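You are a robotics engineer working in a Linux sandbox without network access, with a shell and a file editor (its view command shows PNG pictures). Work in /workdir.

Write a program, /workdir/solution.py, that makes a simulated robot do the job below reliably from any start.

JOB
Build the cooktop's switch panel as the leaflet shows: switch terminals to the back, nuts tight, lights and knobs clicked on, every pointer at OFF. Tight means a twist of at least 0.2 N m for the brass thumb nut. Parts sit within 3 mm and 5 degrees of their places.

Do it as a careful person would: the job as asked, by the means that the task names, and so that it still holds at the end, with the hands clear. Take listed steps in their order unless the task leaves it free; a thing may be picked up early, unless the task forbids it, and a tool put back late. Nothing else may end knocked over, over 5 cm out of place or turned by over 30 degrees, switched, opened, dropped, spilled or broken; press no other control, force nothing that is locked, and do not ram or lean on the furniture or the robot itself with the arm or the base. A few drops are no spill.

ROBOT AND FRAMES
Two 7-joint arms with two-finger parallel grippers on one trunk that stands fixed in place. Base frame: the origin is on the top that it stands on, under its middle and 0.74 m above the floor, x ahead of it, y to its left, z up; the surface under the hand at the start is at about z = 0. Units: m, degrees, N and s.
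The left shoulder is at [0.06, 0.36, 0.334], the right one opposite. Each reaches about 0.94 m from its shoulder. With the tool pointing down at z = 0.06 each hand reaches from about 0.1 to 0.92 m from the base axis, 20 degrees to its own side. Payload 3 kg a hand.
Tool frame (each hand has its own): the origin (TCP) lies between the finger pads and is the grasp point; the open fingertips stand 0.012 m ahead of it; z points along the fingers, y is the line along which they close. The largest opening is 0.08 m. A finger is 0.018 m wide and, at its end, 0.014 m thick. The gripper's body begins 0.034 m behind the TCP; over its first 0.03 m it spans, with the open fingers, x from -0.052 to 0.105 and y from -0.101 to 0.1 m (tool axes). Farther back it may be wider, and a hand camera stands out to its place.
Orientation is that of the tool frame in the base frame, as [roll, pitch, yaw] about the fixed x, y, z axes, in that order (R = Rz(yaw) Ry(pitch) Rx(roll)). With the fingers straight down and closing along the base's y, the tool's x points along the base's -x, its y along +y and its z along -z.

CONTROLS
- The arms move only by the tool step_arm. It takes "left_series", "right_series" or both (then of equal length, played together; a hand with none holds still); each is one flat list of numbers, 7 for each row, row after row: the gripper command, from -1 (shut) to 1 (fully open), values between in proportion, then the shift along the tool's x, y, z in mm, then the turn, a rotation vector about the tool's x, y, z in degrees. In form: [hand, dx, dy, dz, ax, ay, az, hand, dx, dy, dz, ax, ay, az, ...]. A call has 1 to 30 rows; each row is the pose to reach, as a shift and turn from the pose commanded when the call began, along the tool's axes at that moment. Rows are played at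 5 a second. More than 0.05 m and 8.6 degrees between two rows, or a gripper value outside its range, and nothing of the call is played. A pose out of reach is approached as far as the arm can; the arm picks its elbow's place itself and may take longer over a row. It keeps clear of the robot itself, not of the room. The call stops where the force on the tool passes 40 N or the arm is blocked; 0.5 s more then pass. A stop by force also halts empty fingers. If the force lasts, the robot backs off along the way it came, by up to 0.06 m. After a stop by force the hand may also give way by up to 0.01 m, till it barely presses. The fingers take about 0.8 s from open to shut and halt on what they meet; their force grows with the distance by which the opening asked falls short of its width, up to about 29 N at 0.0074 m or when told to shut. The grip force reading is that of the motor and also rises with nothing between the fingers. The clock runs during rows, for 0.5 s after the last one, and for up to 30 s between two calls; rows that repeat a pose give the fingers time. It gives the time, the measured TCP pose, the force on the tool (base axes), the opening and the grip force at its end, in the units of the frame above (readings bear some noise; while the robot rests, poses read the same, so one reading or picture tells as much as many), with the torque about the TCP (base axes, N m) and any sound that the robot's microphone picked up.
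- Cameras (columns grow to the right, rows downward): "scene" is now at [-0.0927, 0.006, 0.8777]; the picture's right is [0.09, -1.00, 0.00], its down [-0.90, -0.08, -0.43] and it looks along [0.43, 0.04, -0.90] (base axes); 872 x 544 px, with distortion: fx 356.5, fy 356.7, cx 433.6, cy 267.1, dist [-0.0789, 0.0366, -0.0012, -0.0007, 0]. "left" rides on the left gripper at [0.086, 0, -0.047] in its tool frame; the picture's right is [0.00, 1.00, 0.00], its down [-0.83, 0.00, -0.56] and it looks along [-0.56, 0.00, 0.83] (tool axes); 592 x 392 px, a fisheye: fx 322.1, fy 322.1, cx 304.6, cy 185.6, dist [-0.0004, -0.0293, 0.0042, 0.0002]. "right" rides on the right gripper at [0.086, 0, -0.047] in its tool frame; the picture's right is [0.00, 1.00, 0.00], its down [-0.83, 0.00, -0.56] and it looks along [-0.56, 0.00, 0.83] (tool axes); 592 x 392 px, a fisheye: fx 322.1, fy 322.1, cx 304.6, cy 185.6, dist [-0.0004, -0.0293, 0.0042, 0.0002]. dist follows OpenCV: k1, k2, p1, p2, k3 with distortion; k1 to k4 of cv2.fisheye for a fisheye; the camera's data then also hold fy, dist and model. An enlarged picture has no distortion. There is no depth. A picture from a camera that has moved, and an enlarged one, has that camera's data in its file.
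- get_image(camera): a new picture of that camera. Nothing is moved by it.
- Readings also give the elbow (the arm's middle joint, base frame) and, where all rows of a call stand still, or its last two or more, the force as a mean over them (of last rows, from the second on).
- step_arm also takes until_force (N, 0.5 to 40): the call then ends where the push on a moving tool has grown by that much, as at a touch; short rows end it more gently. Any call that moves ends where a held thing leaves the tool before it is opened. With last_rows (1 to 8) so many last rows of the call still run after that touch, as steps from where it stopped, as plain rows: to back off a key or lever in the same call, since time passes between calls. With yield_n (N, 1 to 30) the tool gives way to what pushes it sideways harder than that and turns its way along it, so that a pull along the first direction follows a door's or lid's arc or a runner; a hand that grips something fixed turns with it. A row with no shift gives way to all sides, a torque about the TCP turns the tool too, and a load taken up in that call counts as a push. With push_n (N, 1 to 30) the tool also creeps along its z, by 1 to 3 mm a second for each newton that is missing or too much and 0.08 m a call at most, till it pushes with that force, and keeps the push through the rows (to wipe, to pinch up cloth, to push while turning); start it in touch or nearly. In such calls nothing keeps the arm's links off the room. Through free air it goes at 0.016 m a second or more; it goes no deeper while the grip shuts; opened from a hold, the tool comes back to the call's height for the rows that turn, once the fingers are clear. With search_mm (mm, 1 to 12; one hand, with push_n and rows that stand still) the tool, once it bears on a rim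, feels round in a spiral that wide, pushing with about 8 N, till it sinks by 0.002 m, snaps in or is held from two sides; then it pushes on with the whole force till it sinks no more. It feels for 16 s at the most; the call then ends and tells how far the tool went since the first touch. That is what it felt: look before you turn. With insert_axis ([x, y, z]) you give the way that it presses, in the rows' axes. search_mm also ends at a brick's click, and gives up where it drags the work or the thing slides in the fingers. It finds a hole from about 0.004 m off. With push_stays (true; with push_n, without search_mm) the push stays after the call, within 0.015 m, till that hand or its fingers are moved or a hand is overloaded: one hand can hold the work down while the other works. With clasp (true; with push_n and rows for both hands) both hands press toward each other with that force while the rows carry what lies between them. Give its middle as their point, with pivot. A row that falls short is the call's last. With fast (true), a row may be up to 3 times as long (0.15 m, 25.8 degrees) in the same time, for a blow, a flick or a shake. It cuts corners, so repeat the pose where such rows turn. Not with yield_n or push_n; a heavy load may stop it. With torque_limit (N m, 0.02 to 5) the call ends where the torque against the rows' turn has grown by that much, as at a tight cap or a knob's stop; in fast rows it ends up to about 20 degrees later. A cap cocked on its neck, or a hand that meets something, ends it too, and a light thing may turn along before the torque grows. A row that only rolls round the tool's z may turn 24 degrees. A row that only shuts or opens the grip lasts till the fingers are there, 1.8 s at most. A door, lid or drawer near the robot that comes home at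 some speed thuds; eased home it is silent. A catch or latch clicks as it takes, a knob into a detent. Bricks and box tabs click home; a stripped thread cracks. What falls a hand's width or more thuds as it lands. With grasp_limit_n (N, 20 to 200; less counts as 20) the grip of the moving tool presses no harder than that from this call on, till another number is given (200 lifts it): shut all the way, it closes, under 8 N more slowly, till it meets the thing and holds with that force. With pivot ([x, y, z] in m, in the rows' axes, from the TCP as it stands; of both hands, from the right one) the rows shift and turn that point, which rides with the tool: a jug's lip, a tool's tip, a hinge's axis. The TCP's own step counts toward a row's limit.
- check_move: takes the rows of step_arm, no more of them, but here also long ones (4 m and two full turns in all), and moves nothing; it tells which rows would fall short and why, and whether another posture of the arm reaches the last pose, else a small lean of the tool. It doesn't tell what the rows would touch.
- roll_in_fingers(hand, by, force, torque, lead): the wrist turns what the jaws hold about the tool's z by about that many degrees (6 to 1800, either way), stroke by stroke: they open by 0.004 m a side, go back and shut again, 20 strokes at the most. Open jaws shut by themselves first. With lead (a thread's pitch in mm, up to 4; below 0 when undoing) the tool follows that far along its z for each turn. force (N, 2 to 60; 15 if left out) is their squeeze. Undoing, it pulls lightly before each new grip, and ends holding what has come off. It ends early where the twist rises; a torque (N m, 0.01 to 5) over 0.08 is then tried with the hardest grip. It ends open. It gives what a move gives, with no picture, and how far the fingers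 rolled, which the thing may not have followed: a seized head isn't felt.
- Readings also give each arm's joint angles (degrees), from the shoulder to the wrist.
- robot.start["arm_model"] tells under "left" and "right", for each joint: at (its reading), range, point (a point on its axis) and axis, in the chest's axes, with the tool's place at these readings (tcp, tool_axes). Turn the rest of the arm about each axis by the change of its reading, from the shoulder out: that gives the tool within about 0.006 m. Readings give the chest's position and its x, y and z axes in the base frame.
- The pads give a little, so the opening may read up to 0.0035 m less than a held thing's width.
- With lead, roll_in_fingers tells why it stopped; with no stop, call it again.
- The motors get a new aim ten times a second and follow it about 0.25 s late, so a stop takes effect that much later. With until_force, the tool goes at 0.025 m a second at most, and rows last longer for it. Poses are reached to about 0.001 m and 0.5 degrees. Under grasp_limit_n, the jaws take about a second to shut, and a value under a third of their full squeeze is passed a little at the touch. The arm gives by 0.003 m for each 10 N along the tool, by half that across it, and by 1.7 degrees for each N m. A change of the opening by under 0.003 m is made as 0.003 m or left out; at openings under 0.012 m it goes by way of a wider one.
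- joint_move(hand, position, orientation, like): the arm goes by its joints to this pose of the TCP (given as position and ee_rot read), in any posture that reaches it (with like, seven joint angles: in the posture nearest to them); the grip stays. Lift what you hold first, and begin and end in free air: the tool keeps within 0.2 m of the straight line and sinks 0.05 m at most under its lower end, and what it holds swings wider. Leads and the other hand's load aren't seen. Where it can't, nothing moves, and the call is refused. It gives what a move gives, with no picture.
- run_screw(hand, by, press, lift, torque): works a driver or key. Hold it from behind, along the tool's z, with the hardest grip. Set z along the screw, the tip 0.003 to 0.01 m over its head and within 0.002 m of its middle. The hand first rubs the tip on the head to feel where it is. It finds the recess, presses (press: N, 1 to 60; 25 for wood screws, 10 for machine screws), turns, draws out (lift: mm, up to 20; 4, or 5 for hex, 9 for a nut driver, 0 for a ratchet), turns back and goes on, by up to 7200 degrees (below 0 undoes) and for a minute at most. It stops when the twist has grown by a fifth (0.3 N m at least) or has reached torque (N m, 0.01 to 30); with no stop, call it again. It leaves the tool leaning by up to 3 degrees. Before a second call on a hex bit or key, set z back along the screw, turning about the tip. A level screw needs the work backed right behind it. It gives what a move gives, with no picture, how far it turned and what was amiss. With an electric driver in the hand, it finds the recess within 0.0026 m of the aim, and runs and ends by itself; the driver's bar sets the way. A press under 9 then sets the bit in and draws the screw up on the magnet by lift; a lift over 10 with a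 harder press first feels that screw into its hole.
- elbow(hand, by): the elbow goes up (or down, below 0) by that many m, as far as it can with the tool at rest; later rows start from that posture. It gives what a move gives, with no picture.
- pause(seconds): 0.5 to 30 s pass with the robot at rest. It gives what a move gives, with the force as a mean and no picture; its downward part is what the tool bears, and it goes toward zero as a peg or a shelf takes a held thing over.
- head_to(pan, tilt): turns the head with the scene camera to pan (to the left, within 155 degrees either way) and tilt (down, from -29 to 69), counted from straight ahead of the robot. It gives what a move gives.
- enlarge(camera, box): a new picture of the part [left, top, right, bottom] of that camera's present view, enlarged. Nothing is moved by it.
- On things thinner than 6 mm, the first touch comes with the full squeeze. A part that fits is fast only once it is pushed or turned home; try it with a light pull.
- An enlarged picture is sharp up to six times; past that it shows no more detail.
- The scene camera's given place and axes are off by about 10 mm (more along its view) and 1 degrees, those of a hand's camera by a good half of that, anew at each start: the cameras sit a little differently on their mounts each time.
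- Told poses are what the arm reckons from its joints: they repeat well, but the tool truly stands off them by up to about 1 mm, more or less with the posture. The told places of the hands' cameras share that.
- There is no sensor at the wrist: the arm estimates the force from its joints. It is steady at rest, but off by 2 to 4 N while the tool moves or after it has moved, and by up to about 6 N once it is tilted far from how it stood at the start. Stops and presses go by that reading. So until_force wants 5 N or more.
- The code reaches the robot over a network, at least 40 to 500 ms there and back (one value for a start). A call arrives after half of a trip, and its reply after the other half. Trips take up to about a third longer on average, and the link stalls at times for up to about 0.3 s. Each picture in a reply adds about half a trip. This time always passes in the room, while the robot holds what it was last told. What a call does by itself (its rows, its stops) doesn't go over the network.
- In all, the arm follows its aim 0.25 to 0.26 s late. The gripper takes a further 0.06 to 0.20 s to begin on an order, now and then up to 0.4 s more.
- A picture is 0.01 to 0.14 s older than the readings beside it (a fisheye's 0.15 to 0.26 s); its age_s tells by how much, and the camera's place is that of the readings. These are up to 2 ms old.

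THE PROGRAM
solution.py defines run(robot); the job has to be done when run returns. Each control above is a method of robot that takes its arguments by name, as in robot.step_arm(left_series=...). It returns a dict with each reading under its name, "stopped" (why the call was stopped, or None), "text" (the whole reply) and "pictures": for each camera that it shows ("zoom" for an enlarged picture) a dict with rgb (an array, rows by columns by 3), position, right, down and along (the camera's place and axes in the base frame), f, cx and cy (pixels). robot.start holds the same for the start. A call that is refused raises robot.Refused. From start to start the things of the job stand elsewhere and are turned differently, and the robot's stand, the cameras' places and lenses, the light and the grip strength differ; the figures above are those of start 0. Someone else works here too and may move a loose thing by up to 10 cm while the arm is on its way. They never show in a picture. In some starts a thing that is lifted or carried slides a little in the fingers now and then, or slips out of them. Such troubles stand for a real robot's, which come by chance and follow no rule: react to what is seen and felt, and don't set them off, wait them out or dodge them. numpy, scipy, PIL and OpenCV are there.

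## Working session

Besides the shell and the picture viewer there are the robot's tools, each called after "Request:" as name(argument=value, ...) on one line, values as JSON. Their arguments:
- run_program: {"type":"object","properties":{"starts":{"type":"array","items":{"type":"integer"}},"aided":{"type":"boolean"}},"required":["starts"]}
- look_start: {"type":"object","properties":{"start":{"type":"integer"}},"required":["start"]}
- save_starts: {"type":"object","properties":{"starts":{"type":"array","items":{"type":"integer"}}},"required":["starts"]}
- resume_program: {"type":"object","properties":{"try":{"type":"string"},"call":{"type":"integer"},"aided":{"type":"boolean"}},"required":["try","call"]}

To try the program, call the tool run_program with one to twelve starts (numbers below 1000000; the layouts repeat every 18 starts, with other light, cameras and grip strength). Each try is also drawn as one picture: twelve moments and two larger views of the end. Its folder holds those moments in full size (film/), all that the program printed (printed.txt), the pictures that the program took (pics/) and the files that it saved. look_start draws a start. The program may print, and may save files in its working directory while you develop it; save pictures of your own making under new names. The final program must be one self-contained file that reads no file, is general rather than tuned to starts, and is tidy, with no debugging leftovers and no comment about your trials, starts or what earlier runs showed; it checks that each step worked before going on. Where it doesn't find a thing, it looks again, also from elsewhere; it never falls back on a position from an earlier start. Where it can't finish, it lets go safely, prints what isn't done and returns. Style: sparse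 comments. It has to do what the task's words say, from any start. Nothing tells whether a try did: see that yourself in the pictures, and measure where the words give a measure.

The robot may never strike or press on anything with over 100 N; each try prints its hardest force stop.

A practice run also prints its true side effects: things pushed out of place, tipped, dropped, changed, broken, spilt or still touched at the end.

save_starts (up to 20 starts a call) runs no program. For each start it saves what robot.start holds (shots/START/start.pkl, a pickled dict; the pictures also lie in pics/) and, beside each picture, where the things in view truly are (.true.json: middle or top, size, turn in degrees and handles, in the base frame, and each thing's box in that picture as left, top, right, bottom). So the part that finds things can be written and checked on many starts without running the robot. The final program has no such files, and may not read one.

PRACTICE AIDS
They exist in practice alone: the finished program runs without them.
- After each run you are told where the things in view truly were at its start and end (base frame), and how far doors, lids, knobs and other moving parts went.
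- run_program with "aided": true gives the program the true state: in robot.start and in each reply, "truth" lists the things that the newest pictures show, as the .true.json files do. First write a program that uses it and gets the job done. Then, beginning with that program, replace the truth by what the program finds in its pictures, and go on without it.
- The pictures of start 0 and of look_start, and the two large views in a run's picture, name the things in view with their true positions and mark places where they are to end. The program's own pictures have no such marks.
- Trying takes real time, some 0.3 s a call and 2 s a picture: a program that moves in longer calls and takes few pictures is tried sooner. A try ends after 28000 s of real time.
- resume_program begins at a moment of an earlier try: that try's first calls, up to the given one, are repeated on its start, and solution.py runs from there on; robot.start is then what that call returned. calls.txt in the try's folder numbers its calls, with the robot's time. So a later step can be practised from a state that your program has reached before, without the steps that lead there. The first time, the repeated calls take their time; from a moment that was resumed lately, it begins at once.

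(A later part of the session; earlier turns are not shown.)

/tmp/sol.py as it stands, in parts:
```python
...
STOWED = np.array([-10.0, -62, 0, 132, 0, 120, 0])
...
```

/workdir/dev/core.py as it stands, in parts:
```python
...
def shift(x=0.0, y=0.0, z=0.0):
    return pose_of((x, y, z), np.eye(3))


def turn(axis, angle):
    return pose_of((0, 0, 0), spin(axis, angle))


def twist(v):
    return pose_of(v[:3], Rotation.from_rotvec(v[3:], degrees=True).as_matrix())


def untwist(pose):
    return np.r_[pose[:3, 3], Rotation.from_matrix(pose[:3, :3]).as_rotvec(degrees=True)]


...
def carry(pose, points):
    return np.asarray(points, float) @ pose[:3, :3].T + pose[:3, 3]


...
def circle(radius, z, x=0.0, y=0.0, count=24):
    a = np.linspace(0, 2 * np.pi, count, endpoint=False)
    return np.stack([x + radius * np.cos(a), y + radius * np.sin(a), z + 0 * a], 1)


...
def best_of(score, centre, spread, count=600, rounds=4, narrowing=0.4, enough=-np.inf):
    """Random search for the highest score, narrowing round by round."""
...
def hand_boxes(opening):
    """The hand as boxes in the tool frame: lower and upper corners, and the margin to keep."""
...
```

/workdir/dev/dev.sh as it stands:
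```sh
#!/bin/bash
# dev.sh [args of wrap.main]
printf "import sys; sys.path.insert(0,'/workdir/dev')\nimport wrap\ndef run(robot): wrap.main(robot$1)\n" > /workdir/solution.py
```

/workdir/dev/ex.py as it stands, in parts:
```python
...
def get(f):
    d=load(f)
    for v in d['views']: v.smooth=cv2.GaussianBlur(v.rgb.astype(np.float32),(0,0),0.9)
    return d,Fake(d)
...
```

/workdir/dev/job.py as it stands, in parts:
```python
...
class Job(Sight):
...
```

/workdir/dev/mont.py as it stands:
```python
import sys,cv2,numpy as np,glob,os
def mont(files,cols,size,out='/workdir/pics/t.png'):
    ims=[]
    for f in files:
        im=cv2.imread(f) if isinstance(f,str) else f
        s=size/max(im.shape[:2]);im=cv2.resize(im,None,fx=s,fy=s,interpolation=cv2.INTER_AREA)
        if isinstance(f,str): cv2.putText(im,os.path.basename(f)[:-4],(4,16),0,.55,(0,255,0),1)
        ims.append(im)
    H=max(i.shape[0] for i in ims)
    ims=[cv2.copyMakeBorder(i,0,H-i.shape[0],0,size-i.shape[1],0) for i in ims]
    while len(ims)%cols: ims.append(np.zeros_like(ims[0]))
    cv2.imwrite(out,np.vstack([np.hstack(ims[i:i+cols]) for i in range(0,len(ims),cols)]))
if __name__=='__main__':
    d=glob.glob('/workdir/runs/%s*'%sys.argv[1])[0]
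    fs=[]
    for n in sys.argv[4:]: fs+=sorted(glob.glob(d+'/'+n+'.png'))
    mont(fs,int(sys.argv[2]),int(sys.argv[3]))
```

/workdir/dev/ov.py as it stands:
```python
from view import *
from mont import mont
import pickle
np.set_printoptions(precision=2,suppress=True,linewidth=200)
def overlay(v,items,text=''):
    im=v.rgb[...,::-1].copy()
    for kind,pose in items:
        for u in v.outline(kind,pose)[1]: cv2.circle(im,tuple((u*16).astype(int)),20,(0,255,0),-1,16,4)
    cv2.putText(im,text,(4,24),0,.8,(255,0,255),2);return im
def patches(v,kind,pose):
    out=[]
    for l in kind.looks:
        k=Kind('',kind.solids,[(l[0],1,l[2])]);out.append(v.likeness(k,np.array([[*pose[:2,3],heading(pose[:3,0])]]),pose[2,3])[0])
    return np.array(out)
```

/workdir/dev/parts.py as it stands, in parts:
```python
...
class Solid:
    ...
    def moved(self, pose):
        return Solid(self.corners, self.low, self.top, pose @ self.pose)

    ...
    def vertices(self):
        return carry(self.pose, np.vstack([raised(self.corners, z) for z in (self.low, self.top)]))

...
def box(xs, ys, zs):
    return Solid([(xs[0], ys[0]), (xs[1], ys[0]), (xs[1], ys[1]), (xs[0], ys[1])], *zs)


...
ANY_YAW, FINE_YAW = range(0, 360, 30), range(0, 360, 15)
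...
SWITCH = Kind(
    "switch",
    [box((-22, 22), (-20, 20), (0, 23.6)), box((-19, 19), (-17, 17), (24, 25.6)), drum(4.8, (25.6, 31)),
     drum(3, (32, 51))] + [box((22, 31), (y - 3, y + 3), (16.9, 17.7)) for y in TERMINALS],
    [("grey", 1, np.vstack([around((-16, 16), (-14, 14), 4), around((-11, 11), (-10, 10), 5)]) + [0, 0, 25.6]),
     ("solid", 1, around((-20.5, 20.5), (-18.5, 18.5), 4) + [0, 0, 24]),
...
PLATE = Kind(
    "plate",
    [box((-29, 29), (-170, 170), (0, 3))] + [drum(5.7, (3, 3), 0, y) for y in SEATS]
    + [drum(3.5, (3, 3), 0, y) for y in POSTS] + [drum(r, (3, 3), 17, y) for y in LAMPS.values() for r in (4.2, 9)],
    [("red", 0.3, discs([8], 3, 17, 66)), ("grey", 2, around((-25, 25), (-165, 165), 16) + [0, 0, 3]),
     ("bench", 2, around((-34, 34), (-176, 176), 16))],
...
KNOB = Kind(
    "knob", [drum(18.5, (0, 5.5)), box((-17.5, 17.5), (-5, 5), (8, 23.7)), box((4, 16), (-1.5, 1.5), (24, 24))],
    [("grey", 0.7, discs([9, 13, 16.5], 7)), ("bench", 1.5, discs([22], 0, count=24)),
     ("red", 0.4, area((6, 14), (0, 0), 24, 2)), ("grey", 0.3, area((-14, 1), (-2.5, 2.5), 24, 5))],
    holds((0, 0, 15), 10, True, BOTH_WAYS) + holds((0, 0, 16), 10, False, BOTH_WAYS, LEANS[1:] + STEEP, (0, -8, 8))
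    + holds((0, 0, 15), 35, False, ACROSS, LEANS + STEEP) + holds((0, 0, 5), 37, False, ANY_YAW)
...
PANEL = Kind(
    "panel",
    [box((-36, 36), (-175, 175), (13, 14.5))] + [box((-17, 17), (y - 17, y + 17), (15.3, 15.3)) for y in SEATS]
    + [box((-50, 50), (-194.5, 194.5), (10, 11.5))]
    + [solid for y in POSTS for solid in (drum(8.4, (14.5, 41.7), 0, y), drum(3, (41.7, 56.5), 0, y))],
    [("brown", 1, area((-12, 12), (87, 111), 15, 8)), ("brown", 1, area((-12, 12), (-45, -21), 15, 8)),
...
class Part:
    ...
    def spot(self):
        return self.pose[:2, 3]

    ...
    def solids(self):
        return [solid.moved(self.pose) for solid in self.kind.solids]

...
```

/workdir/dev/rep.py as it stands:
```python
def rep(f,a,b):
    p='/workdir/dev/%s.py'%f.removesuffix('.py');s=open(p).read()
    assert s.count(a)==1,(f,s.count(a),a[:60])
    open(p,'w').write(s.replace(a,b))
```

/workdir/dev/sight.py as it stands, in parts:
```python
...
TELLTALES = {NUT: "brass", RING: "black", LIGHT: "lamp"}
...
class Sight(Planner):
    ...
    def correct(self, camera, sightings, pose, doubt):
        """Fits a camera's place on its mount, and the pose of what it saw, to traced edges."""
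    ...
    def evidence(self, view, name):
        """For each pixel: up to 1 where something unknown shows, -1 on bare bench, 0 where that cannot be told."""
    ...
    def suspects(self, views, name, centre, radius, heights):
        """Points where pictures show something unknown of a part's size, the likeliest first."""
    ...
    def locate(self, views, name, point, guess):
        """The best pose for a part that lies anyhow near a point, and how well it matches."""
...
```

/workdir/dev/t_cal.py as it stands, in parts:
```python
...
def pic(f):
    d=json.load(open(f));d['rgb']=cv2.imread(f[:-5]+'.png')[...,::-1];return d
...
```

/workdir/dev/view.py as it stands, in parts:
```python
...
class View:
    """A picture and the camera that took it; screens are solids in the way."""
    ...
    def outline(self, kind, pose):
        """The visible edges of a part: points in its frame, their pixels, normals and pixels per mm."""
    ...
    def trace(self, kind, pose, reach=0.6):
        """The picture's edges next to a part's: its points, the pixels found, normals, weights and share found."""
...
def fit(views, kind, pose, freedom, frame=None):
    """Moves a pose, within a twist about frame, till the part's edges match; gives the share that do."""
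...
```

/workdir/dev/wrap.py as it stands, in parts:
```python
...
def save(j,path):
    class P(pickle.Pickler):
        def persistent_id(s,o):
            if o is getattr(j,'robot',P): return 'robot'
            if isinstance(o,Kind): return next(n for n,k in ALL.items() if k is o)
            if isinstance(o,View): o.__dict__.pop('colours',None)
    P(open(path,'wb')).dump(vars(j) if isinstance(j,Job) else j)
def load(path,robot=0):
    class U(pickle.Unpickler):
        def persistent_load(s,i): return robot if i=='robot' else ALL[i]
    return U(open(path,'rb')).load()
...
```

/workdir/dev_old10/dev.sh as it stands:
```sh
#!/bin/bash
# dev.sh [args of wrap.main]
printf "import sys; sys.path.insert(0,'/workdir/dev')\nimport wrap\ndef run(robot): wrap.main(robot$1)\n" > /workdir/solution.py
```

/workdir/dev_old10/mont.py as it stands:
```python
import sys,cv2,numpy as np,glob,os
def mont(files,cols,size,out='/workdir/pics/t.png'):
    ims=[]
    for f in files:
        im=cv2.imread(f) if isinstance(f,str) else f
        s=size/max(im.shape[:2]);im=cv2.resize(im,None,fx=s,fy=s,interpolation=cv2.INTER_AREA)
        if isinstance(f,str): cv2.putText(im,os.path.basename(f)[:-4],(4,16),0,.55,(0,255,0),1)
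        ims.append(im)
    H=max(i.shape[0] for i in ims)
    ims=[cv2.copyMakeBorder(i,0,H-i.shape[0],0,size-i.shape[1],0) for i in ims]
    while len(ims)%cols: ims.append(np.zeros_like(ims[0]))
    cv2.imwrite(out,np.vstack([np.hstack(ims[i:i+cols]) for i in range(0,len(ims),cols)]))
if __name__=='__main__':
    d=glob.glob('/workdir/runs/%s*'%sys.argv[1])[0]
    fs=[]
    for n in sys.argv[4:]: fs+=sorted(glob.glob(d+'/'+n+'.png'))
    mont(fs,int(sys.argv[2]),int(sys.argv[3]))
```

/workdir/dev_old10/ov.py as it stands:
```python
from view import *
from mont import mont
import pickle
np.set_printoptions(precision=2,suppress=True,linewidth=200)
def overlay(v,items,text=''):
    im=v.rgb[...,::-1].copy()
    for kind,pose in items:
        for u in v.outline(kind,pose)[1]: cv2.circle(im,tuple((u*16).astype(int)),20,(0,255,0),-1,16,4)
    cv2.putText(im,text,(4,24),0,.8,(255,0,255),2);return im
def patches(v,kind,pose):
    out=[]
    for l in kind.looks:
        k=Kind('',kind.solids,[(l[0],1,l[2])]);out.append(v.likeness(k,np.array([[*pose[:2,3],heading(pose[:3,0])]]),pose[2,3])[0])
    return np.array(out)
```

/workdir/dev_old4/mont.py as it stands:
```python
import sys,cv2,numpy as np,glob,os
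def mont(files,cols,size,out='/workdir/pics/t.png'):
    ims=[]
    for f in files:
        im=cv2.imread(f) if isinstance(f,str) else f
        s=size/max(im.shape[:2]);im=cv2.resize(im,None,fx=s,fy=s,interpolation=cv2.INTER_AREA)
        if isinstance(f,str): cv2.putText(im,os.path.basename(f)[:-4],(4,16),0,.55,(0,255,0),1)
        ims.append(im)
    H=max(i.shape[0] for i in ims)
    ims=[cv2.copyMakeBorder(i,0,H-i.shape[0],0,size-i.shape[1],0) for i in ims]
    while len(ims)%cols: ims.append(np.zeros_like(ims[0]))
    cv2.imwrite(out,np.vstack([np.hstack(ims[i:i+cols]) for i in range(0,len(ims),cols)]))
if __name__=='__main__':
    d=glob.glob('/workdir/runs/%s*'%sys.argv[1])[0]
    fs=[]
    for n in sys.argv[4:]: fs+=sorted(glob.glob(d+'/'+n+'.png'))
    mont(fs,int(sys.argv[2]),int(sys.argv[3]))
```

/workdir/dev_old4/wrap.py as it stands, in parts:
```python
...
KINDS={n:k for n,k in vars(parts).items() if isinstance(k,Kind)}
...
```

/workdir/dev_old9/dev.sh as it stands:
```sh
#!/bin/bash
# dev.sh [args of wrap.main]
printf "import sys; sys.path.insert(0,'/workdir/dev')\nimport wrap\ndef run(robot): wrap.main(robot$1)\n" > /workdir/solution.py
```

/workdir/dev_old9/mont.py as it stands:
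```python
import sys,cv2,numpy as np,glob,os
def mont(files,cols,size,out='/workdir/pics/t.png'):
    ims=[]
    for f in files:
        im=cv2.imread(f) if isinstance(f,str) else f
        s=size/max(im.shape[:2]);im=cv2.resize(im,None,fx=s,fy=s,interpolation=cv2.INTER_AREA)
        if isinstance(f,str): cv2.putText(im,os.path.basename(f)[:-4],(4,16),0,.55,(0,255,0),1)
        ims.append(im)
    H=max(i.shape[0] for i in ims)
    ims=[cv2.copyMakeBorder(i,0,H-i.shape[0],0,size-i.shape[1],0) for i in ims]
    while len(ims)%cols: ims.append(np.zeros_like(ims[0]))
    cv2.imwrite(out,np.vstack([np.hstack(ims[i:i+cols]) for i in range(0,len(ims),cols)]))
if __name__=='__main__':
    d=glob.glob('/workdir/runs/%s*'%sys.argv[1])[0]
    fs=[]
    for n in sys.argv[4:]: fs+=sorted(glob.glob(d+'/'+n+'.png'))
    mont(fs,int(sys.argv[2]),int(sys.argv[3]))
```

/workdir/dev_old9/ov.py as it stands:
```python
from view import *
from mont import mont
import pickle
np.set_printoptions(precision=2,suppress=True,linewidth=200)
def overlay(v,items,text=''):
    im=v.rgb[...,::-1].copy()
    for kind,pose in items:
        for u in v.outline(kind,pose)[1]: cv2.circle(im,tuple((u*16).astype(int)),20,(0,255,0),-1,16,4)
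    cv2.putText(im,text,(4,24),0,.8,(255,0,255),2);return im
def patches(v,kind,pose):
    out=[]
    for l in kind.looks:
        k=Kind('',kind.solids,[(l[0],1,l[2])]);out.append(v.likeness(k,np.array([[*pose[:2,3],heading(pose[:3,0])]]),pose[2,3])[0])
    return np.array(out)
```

View /workdir/pics/t.png

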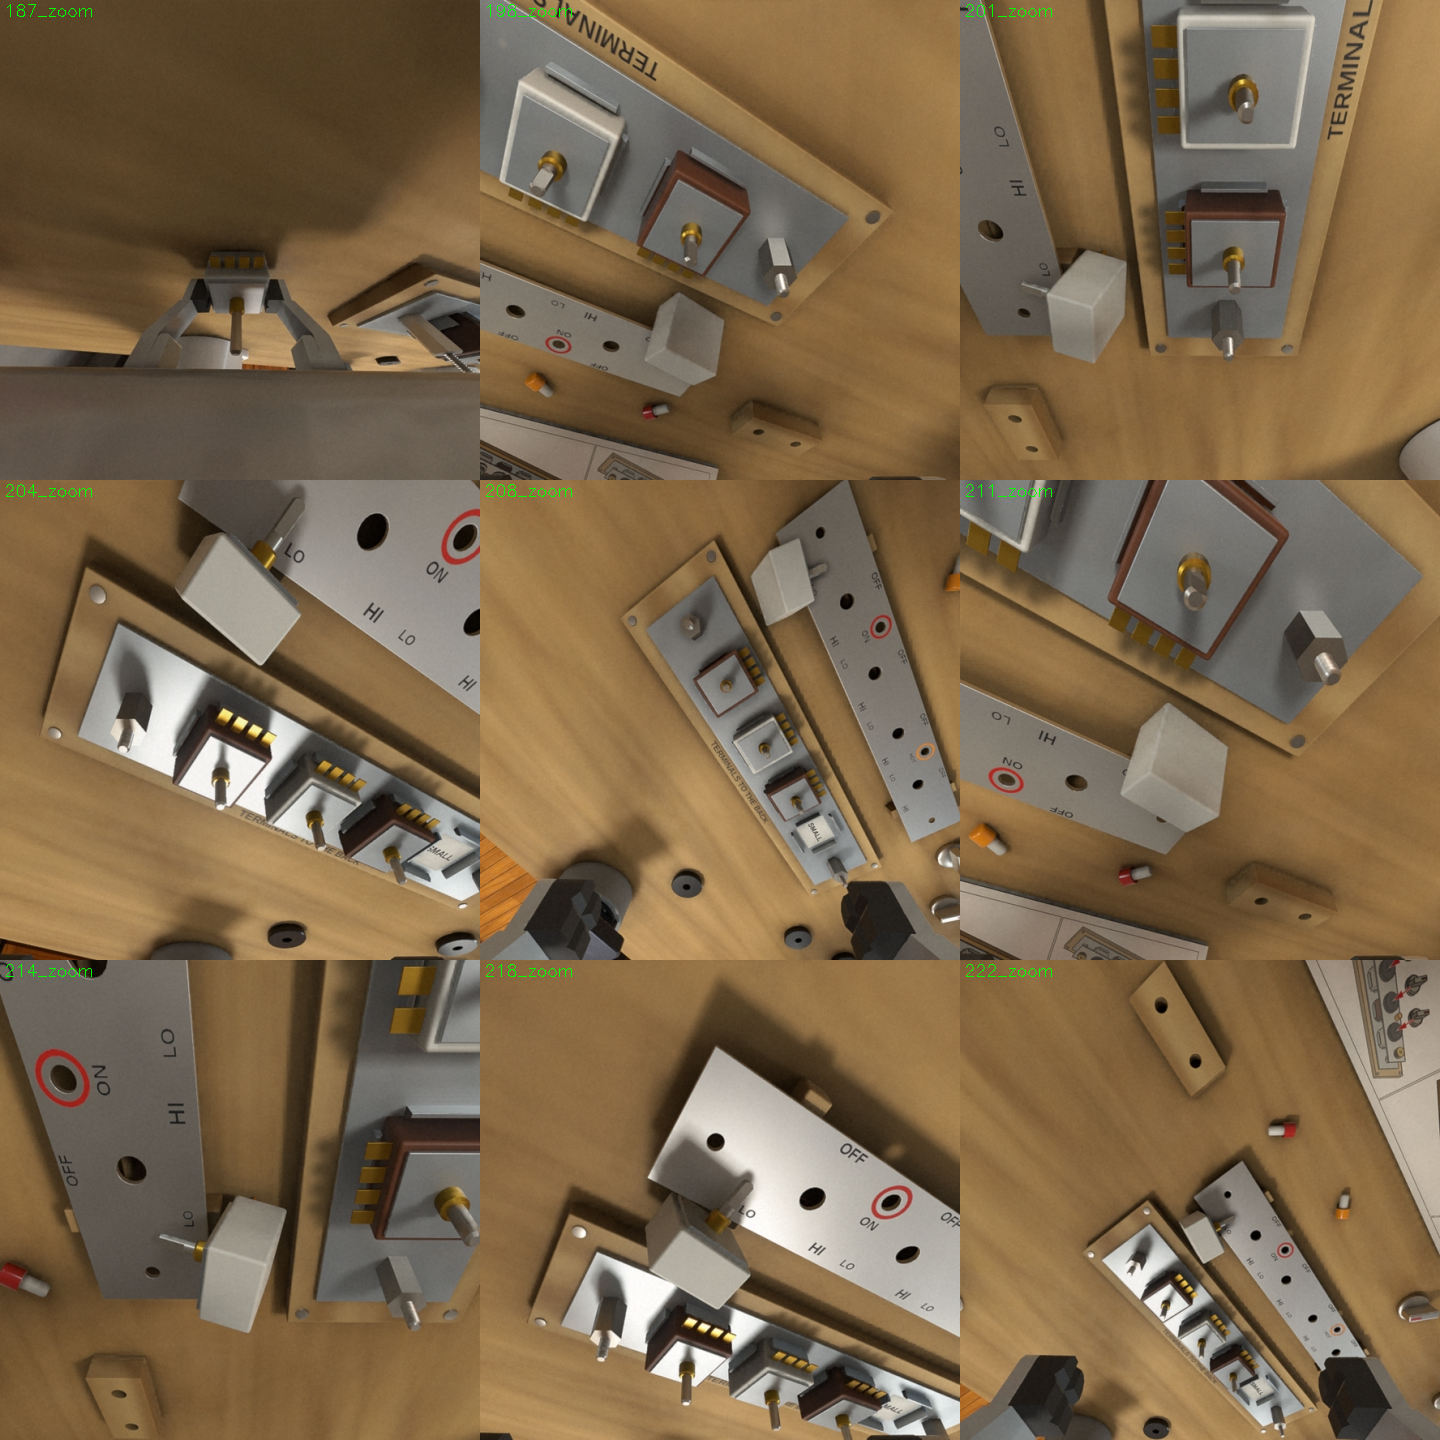

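```bash
cd /workdir; cat dev/wrap.py; cat dev/t_cal.py | head -50; cat dev/x_settle.py | head -30
```

```text
import sys,pickle,time,os,glob,traceback;sys.path.insert(0,'/workdir/dev')
import job,parts
from job import *
from tru import from_truth
np.set_printoptions(precision=2,suppress=True,linewidth=220)
ALL={n:k for n,k in vars(parts).items() if isinstance(k,Kind)}
def save(j,path):
    class P(pickle.Pickler):
        def persistent_id(s,o):
            if o is getattr(j,'robot',P): return 'robot'
            if isinstance(o,Kind): return next(n for n,k in ALL.items() if k is o)
            if isinstance(o,View): o.__dict__.pop('colours',None)
    P(open(path,'wb')).dump(vars(j) if isinstance(j,Job) else j)
def load(path,robot=0):
    class U(pickle.Unpickler):
        def persistent_load(s,i): return robot if i=='robot' else ALL[i]
    return U(open(path,'rb')).load()
class Dev(Job):
    n=0;clock=0;truth=None;k=0;troubles=0
    def log(s,*a): print('[%d %.0fs]'%(s.n,s.clock),*a,file=open('log.txt','a'))
    def call(s,control,**a):
        t=time.time();s.n+=1
        try: r=super().call(control,**a)
        except Trouble as e:
            s.n-=isinstance(e,Refusal);s.log('REFUSED' if isinstance(e,Refusal) else 'DROP',e,a.get('position') and np.array(a['position'])*1000,a.get('like') and np.round(a['like']),[x.pose[:3,3] for x in s.arms]);raise
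        s.clock=r.get('clock',s.clock);s.truth=r.get('truth',s.truth)
        arm=next((x for x in s.arms if a.get('hand')==x.side or x.side+'_series' in a),None)
        o={k:v for k,v in a.items() if 'series' not in k and k not in('position','orientation','like','hand')}
        if arm and control!='check_move':
            s.log(control,arm.side[0],o or '',arm.pose[:3,3].round(1),'gap %.1f'%arm.gap,'F',np.array(r[arm.side+'_ft_force']),'Tz',r[arm.side+'_torque'][2],(r['stopped'] or '')[:110].replace('the force on the tool changed by as much as was asked','TOUCH').split('; the comm')[0],
                  *[l for l in r['text'].split('\n') if 'heard' in l or 'slid' in l],'J%s'%arm.joints.round() if control=='joint_move' else '')
        elif control=='check_move':
            if 'fall short' in r['text']: s.log(control,r['text'][:300])
        elif control!='pause': s.log(control,o)
        if control=='roll_in_fingers': s.log('   rolled',r.get('fingers rolled'))
        if 'search_mm' in a: s.log('   TEXT',[l for l in r['text'].split('\n') if not l.startswith(('left_','right_','chest','head','clock'))])
        return r
    def true(s,kind,pose):
        if not s.truth: return ''
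        T=[t for t in s.truth if kind.name in t['name']]
        if not T: return ''
        mid=carry(pose,(*kind.middle,(kind.cloud[:,2].min()+kind.height)/2))
        t=min(T,key=lambda t:norm(np.array(t['centre'])*1000-mid))
        return 'true-est %s yaw %.1f'%((np.array(t['centre'])*1000-mid).round(1),(t['yaw']+90-heading(pose[:3,0])+180)%360-180)
    def say(s,*a): s.log('##',*a)
    def dump(s,tag,d):
        s.k+=1
        d={k:v for k,v in d.items() if k!='self'};v=d.get('view')
        if v is not None:
            import copy;v=d['view']=copy.copy(v);v.__dict__.pop('colours',None);v.smooth=None
        d["truth"]=s.truth;save(d,'%s_%04d.pkl'%(tag,s.n))
    def report(s,d):
        if 'load' in d:
            a=s.load.arm.pose@shift(z=8.4);k=s.load.part.kind;ref=s.load.arm.pose@(s.load.seen if 'fits' in d else s.load.held)
            s.say('LOAD' if 'fits' in d else 'GRASPED',s.load.part.name,*['%.2f %s'%(su,untwist(inv(a)@p@inv(ref)@a)[[0,1,2,4]].round(1)) for p,su in d.get('fits',[(d['pose'],s.load.support)])],s.true(k,s.load.arm.pose@s.load.held))
            s.dump('load',{k:d[k] for k in('load','view','pose')})
        else:
            s.say('SEATED',d['part'].name,'%.2f'%d['support'],untwist(inv(d['seat'])@d['pose']),s.true(d['part'].kind,d['seat']));s.dump('seat',{k:d[k] for k in('part','view','pose','seat')})
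    def check_load(s):
        h=s.load.held;super().check_load()
        if s.load.held is not h: s.say('SLID',untwist(s.load.held@inv(h)),s.true(s.load.part.kind,s.load.arm.pose@s.load.held))
    def pick(s,load,way):
        s.say('PICK',load.part.name,'stray'*load.part.stray,load.arm.side,load.part.spot,'cost %.0f'%way.cost,'' if load.staging is None else ('staging',load.staging[:2,3],'tilt %.0f'%tilt(load.staging)))
        return super().pick(load,way)
    def draw_out(s,part):
        s.say('DRAW',part.name,part.spot);r=super().draw_out(part);s.say('DRAWN',r,part.spot);return r
    def slide_out(s,part):
        s.say('SLIDE',part.pose[:3,3].round(),'tilt %.0f'%tilt(part.pose));return super().slide_out(part)
    def note(s,view,centre,radius):
        r=super().note(view,centre,radius)
        s.say('NOTE',*['| %s %s %.0f sc%.2f %s'%(p.name,p.pose[:3,3].round(),heading(p.pose[:3,0]),p.score,s.true(p.kind,p.pose) if view.screens and norm(p.spot-centre[:2])<25 else '') for p in r]);return r
    def prepare(s,arm,part=None):
        new=arm.side not in s.panels;super().prepare(arm,part)
        if new: s.say('CAL',arm.side,s.errors[arm.side],untwist(s.panels[arm.side]))
    def correct(s,camera,sightings,pose,doubt):
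        r=super().correct(camera,sightings,pose,doubt)
        if camera!='scene':
            import copy
            S=[(copy.copy(v),t) for v,t in sightings]
            for v,t in S: v.smooth=None
            save(dict(S=S,pose=r,error=s.errors[camera]),'cal_%s.pkl'%camera)
        return r
    def recover(s):
        s.troubles+=1
        if s.troubles>12: raise LookupError('too many troubles')
        s.say('RECOVER',sys.exc_info()[1]);return super().recover()
    def search(s,name,last):
        s.say('SEARCH',name,last is not None and last[:3,3]);s.lost.update({} if last is None else {name:last});s.checkpoint(s.index,'lost%d'%s.n);s.lost.pop(name,None);r=super().search(name,last);return r
    def sweep(s,spots,views,lost=None): return super().sweep(spots,min(views,8),lost)
    def locate(s,views,name,point,guess):
        import copy
        V=[copy.copy(v) for v in views]
        for v in V: v.smooth=None;v.screens=list(v.screens)
        save(dict(views=V,name=name,point=point,guess=guess,parts=s.parts,scenery=s.scenery,panel=s.panel,leaflet=s.leaflet,arms=s.arms,truth=s.truth),'exam_%04d.pkl'%s.n)
        t=time.time();pose,sc=super().locate(views,name,point,guess)
        s.say('LOCATE',name,point.round(),len(views),'%.2f'%sc,pose is not None and (pose[:3,3].round(),'tilt %.0f'%tilt(pose)),'%.0fs'%(time.time()-t),s.truths(name));return pose,sc
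    def truths(s,name): return [(t['centre'],t['tilt']) for t in s.truth or [] if KINDS[name].name in t['name'] and t['tilt']>5]
    def low_line(s,way,*a):
        r=super().low_line(way,*a);s.say('LINE',r and np.array([p[:3,3] for p in r[::len(r)//5+1]+r[-1:]]).round().astype(int).tolist());return r
    inject=None;more=()
    def bring(s,way):
        if s.inject is None or s.load.staging is not None or s.load.part.stray: return super().bring(way)
        f,s.inject=s.inject,(s.more.pop(0) if s.more else None);arm=way.arm;s.make_room(way)
        line=s.low_line(way,20,0)
        if not line: s.withdraw(arm);s.enter(way);line=[arm.aim]*3;f=1
        k=max(int(len(line)*f)-2,1);arm.retreat=[]
        if k>1: s.glide(arm,*line[:k-1])
        a=s.series(arm,(line[k-1:]+line[-1:]*3)[:4]);r=np.reshape(a[arm.side+'_series'],(-1,7));r[:,0]=(arm.gap+7)/40-1;arm.opening=arm.gap+7
        s.call('step_arm',**{arm.side+'_series':r.ravel().tolist()});arm.aim=arm.pose;s.say('INJECTED',s.load.part.name,arm.pose[:3,3].round())
        raise Trouble('injected')
    def checkpoint(s,i,tag=None):
        s.call('pause',seconds=0.5);s.index=i;save(s,'state_%s.pkl'%(tag or '%02d'%i));s.say('CHECKPOINT',i,'call',s.n,time.strftime('%H:%M:%S'))
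def main(robot,state=None,last=17,drops=(),seed=0,fetch=False,at=()):
    j=Dev(robot)
    if state:
        vars(j).update(load(state,robot))
        for a in j.arms: a.read(robot.start)
    else: j.begin();j.checkpoint(0)
    if fetch:
        for p in [p for p in j.parts if p.name in NEEDED and p.kind is not PLATE]:
            j.troubles=0
            if norm(j.off_foot(p.spot))<175:
                for _ in range(3):
                    Q=[q for q in j.parts if q.name==p.name and norm(q.spot-p.spot)<80 and norm(j.off_foot(q.spot))<175]
                    if Q: j.fetch_early(Q[0])
    R=np.random.default_rng(seed+int(abs(j.panel.spot[1])))
    for i in range(j.index,last):
        try:
            j.troubles=0;j.inject=R.uniform(.15,1) if i in drops else None
            if at: j.inject,*j.more=at;at=()
            j.do(STEPS[i]);j.checkpoint(i+1)
        except Exception as e:
            j.say(traceback.format_exc());print('FAILED',i,repr(e));j.lost={}
            if j.load or not drops: break
            j.troubles=0;j.recover()
    if last==17: j.troubles=0;j.finish()
    print('done at',j.clock,j.doubts)
import sys;sys.path.insert(0,'/workdir/dev')
from wrap import *
import json,re
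MOUNT=pose_of((86,0,-47),np.array([[0,1,0],[-.83,0,-.56],[-.56,0,.83]]).T)
def pic(f):
    d=json.load(open(f));d['rgb']=cv2.imread(f[:-5]+'.png')[...,::-1];return d
def views(run,side):
    F=sorted(glob.glob('/workdir/runs/%s/pics/*.json'%run),key=lambda f:int(os.path.basename(f).split('_')[0]));F=[f for f in F if 'true' not in f and '/000_' not in f]
    L=open('/workdir/runs/%s/log.txt'%run).read().split('## CAL '+side)[0].split("get_image {'camera': '%s'}"%side)[1]
    n=L.count("enlarge {'camera': '%s'"%side);i=next(i for i,f in enumerate(F) if f.endswith(side+'.json'))
    return [View(pic(f)) for f in F[i+1:i+1+n]]
def sightings(run,side):
    st=load('/workdir/runs/%s/state_00.pkl'%run)
    if side not in st['panels']: return None
    e,P,S=st['errors'][side],st['panels'][side],[]
    for v in views(run,side):
        v.pose=v.told@twist(e);tool=v.told@inv(st['mounts'][side]);v.screens=[box(*zip(l,h)).moved(tool) for l,h,_ in zip(*hand_boxes(80))][:6]
        seen,su=fit([v],PANEL,P,(1.5,1.5,1.5,1,1,1))
        if su>.45: S.append((v,v.trace(PANEL,seen)))
    return S,e,P
if __name__=='__main__':
    S,e,P=sightings(*sys.argv[1:3]);j=Job.__new__(Job);j.errors={'c':e}
    P2=j.correct('c',S,P,[6,6,6,.6,.6,.6,99,99,99]);print(untwist(P),untwist(P2),j.errors['c'])
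    for i,(v,t) in enumerate(S):
        cam=v.told@twist(e);m=v.misfit(t,P,cam)
        x=least_squares(lambda x:v.misfit(t,P@shift(*x[:2])@turn('z',x[2]),cam),np.zeros(3)).x
        j.errors={'c':e};print(len(m),'%.2f %.2f'%(t[4],m.std()),x,untwist(j.correct('c',S[:i]+S[i+1:],P,[6,6,6,.6,.6,.6,99,99,99]))[[0,1,5]])
from wrap import *
class X(Dev):
    def look(s,arm,point,radii,screens=()):
        v=super().look(arm,point,radii,screens)
        if arm:
            p=arm.pose;s.call('pause',seconds=1);q=arm.pose;arm.pose=p
            w=super().look(arm,point,radii,screens);arm.pose=q
            a,b=(cv2.cvtColor(x.smooth,cv2.COLOR_RGB2GRAY) for x in(v,w))
            d,_=cv2.phaseCorrelate(a,b,cv2.createHanningWindow(a.shape[::-1],cv2.CV_32F)) if a.shape==b.shape else ((9,9),0)
            k=norm(v.told[:3,3]-point)/v.focus[0]
            s.say('SETTLE img mm',np.array(d)*k,'told',(v.project(point[None],w.told)-v.project(point[None],v.told))[0]*k,'arm',untwist(inv(p)@q))
        return v
def main(robot):
    j=X(robot);j.orient()
```

```bash
cd /workdir; dev/dev.sh ",last=4"; cat solution.py
```

```text
import sys; sys.path.insert(0,'/workdir/dev')
import wrap
def run(robot): wrap.main(robot,last=4)
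```

Request:
run_program(starts=[102], aided=true)

```text
start 102: the program ran to its end; ended at 336 s after 206 calls; force stops 0; side effects: none; picture: runs/065_start102/film.png
truly, at the start (base frame, m): brown burner switch middle [0.188, 0.278, 0.026], turned -103.0 degrees; white burner switch middle [0.303, 0.364, 0.026], turned -72.0 degrees; brown burner switch middle [0.388, 0.321, 0.026], turned -86.0 degrees; white burner switch middle [0.309, 0.433, 0.026], turned -103.0 degrees; dial plate middle [0.423, 0.035, 0.018], turned -90.0 degrees; dial ring middle [0.236, -0.326, 0.005], turned 49.0 degrees; dial ring middle [0.553, -0.331, 0.005], turned -111.0 degrees; dial ring middle [0.117, -0.057, 0.005], turned -133.0 degrees; dial ring middle [0.199, -0.233, 0.005], turned 170.0 degrees; brass thumb nut middle [0.304, -0.355, 0.008], turned 109.0 degrees; brass thumb nut middle [0.371, -0.438, 0.008], turned 92.0 degrees; red pilot light middle [0.498, 0.204, 0.007], turned -31.0 degrees; orange pilot light middle [0.514, 0.102, 0.007], turned -122.0 degrees; burner knob middle [0.436, -0.198, 0.012], turned -5.0 degrees; burner knob middle [0.404, -0.284, 0.012], turned -103.0 degrees; burner knob middle [0.532, -0.07, 0.012], turned 67.0 degrees
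truly, at the end (base frame, m): brown burner switch middle [0.307, 0.003, 0.041], turned -90.0 degrees; white burner switch middle [0.308, -0.064, 0.041], turned -90.0 degrees; brown burner switch middle [0.307, 0.135, 0.041], turned -90.0 degrees; white burner switch middle [0.308, 0.068, 0.041], turned -90.0 degrees; dial plate middle [0.423, 0.035, 0.018], turned -90.0 degrees; dial ring middle [0.236, -0.326, 0.005], turned 49.0 degrees; dial ring middle [0.553, -0.331, 0.005], turned -111.0 degrees; dial ring middle [0.117, -0.057, 0.005], turned -133.0 degrees; dial ring middle [0.199, -0.233, 0.005], turned 170.0 degrees; brass thumb nut middle [0.304, -0.355, 0.008], turned 109.0 degrees; brass thumb nut middle [0.371, -0.438, 0.008], turned 92.0 degrees; red pilot light middle [0.498, 0.204, 0.007], turned -31.0 degrees; orange pilot light middle [0.514, 0.102, 0.007], turned -122.0 degrees; burner knob middle [0.436, -0.198, 0.012], turned -5.0 degrees; burner knob middle [0.404, -0.284, 0.012], turned -103.0 degrees; burner knob middle [0.532, -0.07, 0.012], turned 67.0 degrees
Trying again: the brown switch lies otherwise than thought.
Trying again: the brown switch lies otherwise than thought.
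Trying again: a part slipped out of the fingers.
done at 336.0 []
```

```bash
cd /workdir; cat > dev/t_loc.py <<'E'
import sys;sys.path.insert(0,'/workdir/dev')
from t_cal import *
import mont
def mk(state):
    j=Job.__new__(Job);vars(j).update(load(state));return j
def vs(j,run,ns):
    V=[]
    for n in ns:
        v=View(pic('/workdir/runs/%s/pics/%03d_zoom.json'%(run,n)))
        V.append(v)
    return V
def draw(v,kind,pose,col=(0,255,0)):
    im=np.ascontiguousarray(v.rgb[...,::-1])
    for p in v.outline(kind,pose)[1]: cv2.circle(im,tuple(p.astype(int)),1,col,-1)
    return im
if __name__=='__main__':
    j=mk('/workdir/runs/065_start102/state_03.pkl')
    print(j.errors,[(p.name,p.spot.round()) for p in j.parts])
    print(json.load(open('/workdir/runs/064_start102/pics/211_zoom.json')))
E
python dev/t_loc.py; grep -n "LOCATE\|DROP\|LINE" runs/065_start102/log.txt | cut -c1-260; sed -n 165,188p runs/064_start102/calls.txt | tr '\n' ';'
```

```text
{'scene': array([-3.19, -2.5 ,  2.5 , -0.36, -0.34,  0.11]), 'left': array([-8.05, -3.44,  3.35, -0.25,  0.53,  0.28]), 'right': array([ 2.22,  3.59,  8.15,  0.1 , -0.35, -0.39])} [('panel', array([302.,  35.])), ('plate', array([422.,  35.])), ('red light', array([503., 201.])), ('orange light', array([511.,  97.])), ('knob', array([533., -70.])), ('knob', array([ 436., -198.])), ('ring', array([ 198., -232.])), ('ring', array([116., -57.])), ('white switch', array([298., 363.])), ('holder', array([462., 315.])), ('nut', array([ 371., -438.])), ('nut', array([ 304., -355.])), ('ring', array([ 553., -331.])), ('ring', array([ 235., -326.])), ('knob', array([ 404., -284.])), ('knob', array([ 517., -265.])), ('brown switch', array([302., 134.])), ('white switch', array([302.,  68.])), ('brown switch', array([302.,   2.]))]
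{'position': [0.27, 0.1081, 0.1794], 'right': [-0.5052, 0.8631, 0.001], 'down': [0.5959, 0.348, 0.7237], 'along': [0.6243, 0.3662, -0.6901], 'f': 473.9, 'cx': 270.4, 'cy': 420.3, 'age_s': 0.214}
71:[80 128s] ## LINE [[384, 321, 36], [370, 276, 36], [354, 232, 50], [333, 190, 80], [312, 148, 92], [304, 135, 78]]
94:[104 160s] ## LINE [[304, 435, 72], [391, 431, 37], [386, 320, 37], [370, 212, 56], [323, 112, 103], [303, 69, 87]]
132:[141 215s] ## LINE [[181, 279, 37], [186, 203, 63], [190, 127, 73], [211, 61, 73], [275, 19, 87], [301, 2, 87]]
133:[142 215s] DROP a part slipped out of the fingers None None [array([198.7, 876.5, 518.2]), array([189. , 154.8,  73. ])]
147:[156 244s] ## LOCATE brown switch [195. 154.  30.] 3 0.88 (array([190., 201.,  -0.]), 'tilt 0') 23s []
160:[169 281s] ## LINE [[190, 201, 36], [187, 140, 36], [194, 80, 36], [237, 42, 75], [289, 10, 87], [302, 2, 87]]
185:[195 317s] ## LINE [[297, 362, 35], [318, 283, 46], [315, 188, 92], [312, 94, 101], [307, -1, 101], [302, -64, 87]]
165 253.3 s joint_move;166 254.7 s joint_move;167 258.6 s joint_move;168 259.8 s step_arm;169 261.0 s pause;170 261.1 s enlarge;171 264.2 s joint_move;172 265.4 s pause;173 265.5 s enlarge;174 269.2 s joint_move;175 270.4 s pause;176 270.6 s enlarge;177 302.5 s joint_move;178 303.6 s pause;179 303.8 s enlarge;180 309.9 s joint_move;181 311.0 s pause;182 311.2 s enlarge;183 314.0 s joint_move;184 315.2 s pause;185 315.3 s enlarge;186 319.1 s joint_move;187 320.2 s pause;188 320.4 s enlarge;
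```

```bash
cd /workdir; cat >> dev/t_loc.py <<'E'
    for ns in ((198,201,204),(211,214,218)):
        V=vs(j,'064_start102',ns)
        for v in V:
            sc={}
            for side in('left','right'):
                v.pose=v.told@twist(j.errors[side]);sc[side]=fit([v],PANEL,j.panel.pose,(.5,.5,.5,0,0,0))[1]
            side=max(sc,key=sc.get);v.pose=v.told@twist(j.errors[side]);print(sc)
            tool=v.told@inv(j.mounts[side]);v.screens=[box(*zip(l,h)).moved(tool) for l,h,_ in zip(*hand_boxes(80))][:6]
            v.postures=[STOWED,STOWED];v.cast=j.lenses[side].cast
        j.parts=[p for p in j.parts if p.fixed or p.name!='white switch']
        point=np.array([385,165,20.])
        import copy
        W=[copy.copy(v) for v in V]
        for v in W: v.smooth=None;v.screens=list(v.screens)
        save(dict(views=W,name='white switch',point=point,guess=None,parts=j.parts,scenery=j.scenery,panel=j.panel,leaflet=j.leaflet,arms=j.arms,truth=None),'/workdir/runs/065_start102/exam_9%03d.pkl'%ns[0])
        t=time.time();pose,s=j.locate(V,'white switch',point,None);print(s,pose,time.time()-t)
        mont.mont([draw(v,SWITCH,pose) for v in V]+[cv2.cvtColor(np.uint8(127+127*j.evidence(v,'white switch')),cv2.COLOR_GRAY2BGR) for v in V],3,450,'/workdir/pics/t%d.png'%ns[0])
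E
python dev/t_loc.py | tail -22; cat dev/ex.py; ls runs/*/exam_*.pkl | wc -l
```

```text
{'scene': array([-3.19, -2.5 ,  2.5 , -0.36, -0.34,  0.11]), 'left': array([-8.05, -3.44,  3.35, -0.25,  0.53,  0.28]), 'right': array([ 2.22,  3.59,  8.15,  0.1 , -0.35, -0.39])} [('panel', array([302.,  35.])), ('plate', array([422.,  35.])), ('red light', array([503., 201.])), ('orange light', array([511.,  97.])), ('knob', array([533., -70.])), ('knob', array([ 436., -198.])), ('ring', array([ 198., -232.])), ('ring', array([116., -57.])), ('white switch', array([298., 363.])), ('holder', array([462., 315.])), ('nut', array([ 371., -438.])), ('nut', array([ 304., -355.])), ('ring', array([ 553., -331.])), ('ring', array([ 235., -326.])), ('knob', array([ 404., -284.])), ('knob', array([ 517., -265.])), ('brown switch', array([302., 134.])), ('white switch', array([302.,  68.])), ('brown switch', array([302.,   2.]))]
{'position': [0.27, 0.1081, 0.1794], 'right': [-0.5052, 0.8631, 0.001], 'down': [0.5959, 0.348, 0.7237], 'along': [0.6243, 0.3662, -0.6901], 'f': 473.9, 'cx': 270.4, 'cy': 420.3, 'age_s': 0.214}
{'left': np.float64(0.1487603305785124), 'right': np.float64(0.610062893081761)}
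{'left': np.float64(0.13771186440677965), 'right': np.float64(0.5842217484008528)}
{'left': np.float64(0.2557510148849797), 'right': np.float64(0.6032608695652174)}
0.9075019936710877 [[ -0.22   0.16   0.96 366.14]
 [  0.04   0.99  -0.16 173.57]
 [ -0.98   0.    -0.22  33.19]
 [  0.     0.     0.     1.  ]] 30.819212198257446
{'left': np.float64(0.11497326203208556), 'right': np.float64(0.5730659025787965)}
{'left': np.float64(0.17052023121387283), 'right': np.float64(0.6676056338028169)}
{'left': np.float64(0.30120481927710846), 'right': np.float64(0.5710455764075067)}
0.7555625483613112 [[ -0.2    0.16   0.97 366.22]
 [  0.05   0.99  -0.15 172.97]
 [ -0.98   0.02  -0.21  32.72]
 [  0.     0.     0.     1.  ]] 33.583083152770996
import sys;sys.path.insert(0,'/workdir/dev')
from wrap import *
from ov import *
class Fake(Job):
    def __init__(s,d):
        s.parts,s.scenery,s.panel,s.leaflet,s.arms=d['parts'],d['scenery'],d['panel'],d['leaflet'],d['arms'];s.furnish(s.panel.pose,s.leaflet);s.random=np.random.default_rng(0)
def get(f):
    d=load(f)
    for v in d['views']: v.smooth=cv2.GaussianBlur(v.rgb.astype(np.float32),(0,0),0.9)
    return d,Fake(d)
if __name__=='__main__':
    ims=[]
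    for f in sum([sorted(glob.glob('/workdir/runs/%s.pkl'%p.replace('/','*/exam_'))) for p in sys.argv[2:]],[]):
        d,j=get(f);t=time.time();pose,sc=j.locate(d['views'],d['name'],d['point'],d['guess'])
        print(f[14:],d['name'],'%.2f'%sc,pose is not None and (pose[:3,3].round(),round(tilt(pose))),'%.0fs'%(time.time()-t),[(np.array(t['centre'])*1000,t['tilt']) for t in d['truth'] or [] if KINDS[d['name']].name in t['name'] and norm(np.array(t['centre'])*1000-d['point'])<120])
        ims+=[overlay(v,[] if pose is None else [(KINDS[d['name']],pose)],'%s %.2f'%(f[-8:-4],sc)) for v in d['views']]
    mont(ims,3 if len(ims)<10 else 6,int(sys.argv[1]))
245
```

```bash
cd /workdir; cat > dev/t_loc2.py <<'E'
import sys;sys.path.insert(0,'/workdir/dev')
from t_loc import *
from ex import get
j=mk('/workdir/runs/065_start102/state_03.pkl')
S=[];e=j.errors['right'];P=j.panels['right']
for v in vs(j,'064_start102',(18,22,25,29,32,36,39,43)):
    v.pose=v.told@twist(e);tool=v.told@inv(j.mounts['right']);v.screens=[box(*zip(l,h)).moved(tool) for l,h,_ in zip(*hand_boxes(80))][:6]
    seen,su=fit([v],PANEL,P,(1.5,1.5,1.5,1,1,1));print(round(su,2),end=' ')
    if su>.45: S.append((v,v.trace(PANEL,seen)))
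print(e,untwist(P));P2=j.correct('right',S,P,[6,6,6,.6,.6,.6,99,99,99]);print(j.errors['right'],untwist(P2))
for f in ('9198','9211'):
  for seed in range(2):
    d,k=get('/workdir/runs/065_start102/exam_%s.pkl'%f);k.random=np.random.default_rng(seed+1)
    for v in d['views']: v.pose=v.told@twist(j.errors['right'])
    guess=shift(335,160,65) if f=='9198' else None
    point=np.array([339,160,36.]) if f=='9198' else np.array([378+seed*5,170,10.])
    print([p.round() for p in k.suspects(d['views'],'white switch',point,80,np.arange(5,76,6.))])
    pose,s=k.locate(d['views'],'white switch',point,guess);print(f,s,untwist(pose),carry(pose,SWITCH.cloud)[:,2].min())
E
python dev/t_loc2.py
```

```text
0.84 1.0 0.92 1.0 0.86 0.95 0.89 0.97 [ 2.22  3.59  8.15  0.1  -0.35 -0.39] [301.97  35.14   0.     0.     0.     0.07]
[ 2.28  3.72  8.31  0.14 -0.36 -0.36] [301.98  35.14   0.     0.     0.     0.03]
[array([375., 168.,  17.])]
9198 0.4857634642224007 [ 373.98  173.24   51.94  110.63 -131.78   -4.63] 1.0547128231022924
[array([375., 168.,  17.])]
9198 0.9050356786441516 [366.01 173.48  33.33   8.94 102.63  -7.05] -0.8594289349735718
[array([374., 166.,  23.])]
9211 0.44893733414656956 [ 374.55  174.44   52.23  107.66 -127.64   -6.69] 1.9735322202248042
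[array([373., 166.,  23.])]
9211 0.4950510661140693 [ 374.14  174.71   49.09  116.76 -135.8     2.76] -1.9836500130030785
```

```bash
cd /workdir; cp -r dev dev_old11; python - <<'E'
import sys;sys.path.insert(0,'/workdir/dev')
from wrap import *
import collections
c=collections.Counter();L=[]
for f in sorted(glob.glob('/workdir/runs/*/exam_*.pkl')):
    try: d=load(f)
    except Exception as e: c['bad']+=1;continue
    T=[t for t in d['truth'] or [] if KINDS[d['name']].name in t['name'] and norm(np.array(t['centre'])[:2]*1000-d['point'][:2])<90 and t['tilt']>8]
    c[d['name'].split()[-1],bool(T)]+=1
    if T and 'switch' in d['name']: print(f[14:],len(d['views']),[(t['centre'],t['tilt']) for t in T])
print(c)
E
nproc
```

```text
038_start12/exam_0163.pkl 3 [([0.389, 0.142, 0.021], 126)]
038_start12/exam_0171.pkl 3 [([0.389, 0.142, 0.021], 126)]
Counter({('nut', False): 67, ('light', True): 50, ('ring', False): 36, ('plate', False): 29, ('nut', True): 22, ('plate', True): 16, ('switch', False): 10, ('light', False): 8, ('knob', False): 5, ('switch', True): 2})
2
```

```bash
cd /workdir; cat dev/rep.py; python - <<'E'
import sys;sys.path.insert(0,'/workdir/dev')
from rep import rep
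rep('sight','''        seeds = [best_of(inside, np.r_[suspect, v], (8, 8, 8, 50, 50, 50), 150, 14, 0.8)
                 for suspect in self.suspects(views, name, point, 80, np.arange(5, 76, 6.0))[:2]
                 for v in Rotation.random(24, 0).as_rotvec(degrees=True)]
        starts = [twist(seed) for seed, _ in sorted(seeds, key=lambda seed: -seed[1])[:14]]
''','''        def seeded(attitudes, play):
            seeds = [best_of(inside, np.r_[suspect, v], (8, 8, 8, play, play, play), 150, 14, 0.8)
                     for suspect in suspects for v in attitudes]
            return [twist(seed) for seed, _ in sorted(seeds, key=lambda seed: -seed[1])]

        suspects = self.suspects(views, name, point, 80, np.arange(5, 76, 6.0))[:2]
        starts = seeded(Rotation.random(24, 0).as_rotvec(degrees=True), 50)[:14]
        squares = seeded([untwist(turn("z", yaw) @ side)[3:] for side in SIDES for yaw in ANY_YAW], 3)
''')
rep('sight','''        for _ in range(5):
            found = sorted(''','''        core = shift(*kind.solids[0].vertices().mean(0) - kind.centre)
        flips = [core @ flip @ inv(core) for flip in (SIDES[0], *SIDES[:2], turn("z", 90), turn("z", 180))]
        for batch in range(5):
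            found = sorted(''')
rep('sight','''            flips = [np.eye(4)] * 2 + [turn(axis, angle) for axis, angle in (("z", 90), ("z", 180), ("x", 180))]
            starts = [middle @ twist(self.random.normal(0, np.r_[4, 4, 4, 0.8 * swing])) @ flip
                      for _, middle in found[:3] for flip in flips]
''','''            starts = [middle @ twist(self.random.normal(0, np.r_[4, 4, 4, 0.8 * swing])) @ flip
                      for _, middle in found[:3] for flip in flips] + squares[15 * batch:15 * batch + 15]
''')
rep('sight','''SKINS = {SWITCH: "solid", PLATE: "grey", KNOB: "grey", **TELLTALES}
''','''SKINS = {SWITCH: "solid", PLATE: "grey", KNOB: "grey", **TELLTALES}
SIDES = [turn("x", angle) for angle in (0, 180, 90, -90)] + [turn("y", angle) for angle in (90, -90)]
''')
E
cat > dev/t_loc3.py <<'E'
import sys;sys.path.insert(0,'/workdir/dev')
from t_loc import *
from ex import get
f=sys.argv[1]
for seed in range(4):
    d,k=get('/workdir/runs/065_start102/exam_%s.pkl'%f);k.random=np.random.default_rng(seed+1)
    for v in d['views']: v.pose=v.told@twist(np.array([2.28,3.72,8.31,.14,-.36,-.36]))
    guess=shift(335,160,65) if f=='9198' else None
    point=np.array([339+seed*3,160,36.]) if f=='9198' else np.array([378+seed*5,170-seed,10.])
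    t=time.time();pose,s=k.locate(d['views'],'white switch',point,guess);print(f,'%.2f'%s,untwist(pose),'%.0fs'%(time.time()-t))
E
export OMP_NUM_THREADS=1; python dev/t_loc3.py 9198 & python dev/t_loc3.py 9211; wait
```

```text
def rep(f,a,b):
    p='/workdir/dev/%s.py'%f.removesuffix('.py');s=open(p).read()
    assert s.count(a)==1,(f,s.count(a),a[:60])
    open(p,'w').write(s.replace(a,b))
9211 0.79 [365.79 172.88  33.12   8.6  102.9   -5.96] 63s
9211 0.77 [365.68 172.81  33.19   8.44 103.28  -6.2 ] 63s
9211 0.79 [365.75 172.84  33.14   8.48 103.05  -6.11] 66s
9211 0.79 [365.76 172.87  33.15   8.6  103.03  -6.01] 62s
9198 0.51 [362.53 169.56  36.38   2.36 103.51   1.61] 67s
9198 0.91 [366.09 173.55  33.22   8.67 102.56  -6.8 ] 70s
9198 0.51 [362.53 169.56  36.38   2.36 103.51   1.61] 71s
9198 0.90 [366.09 173.55  33.23   8.67 102.59  -6.76] 72s
```

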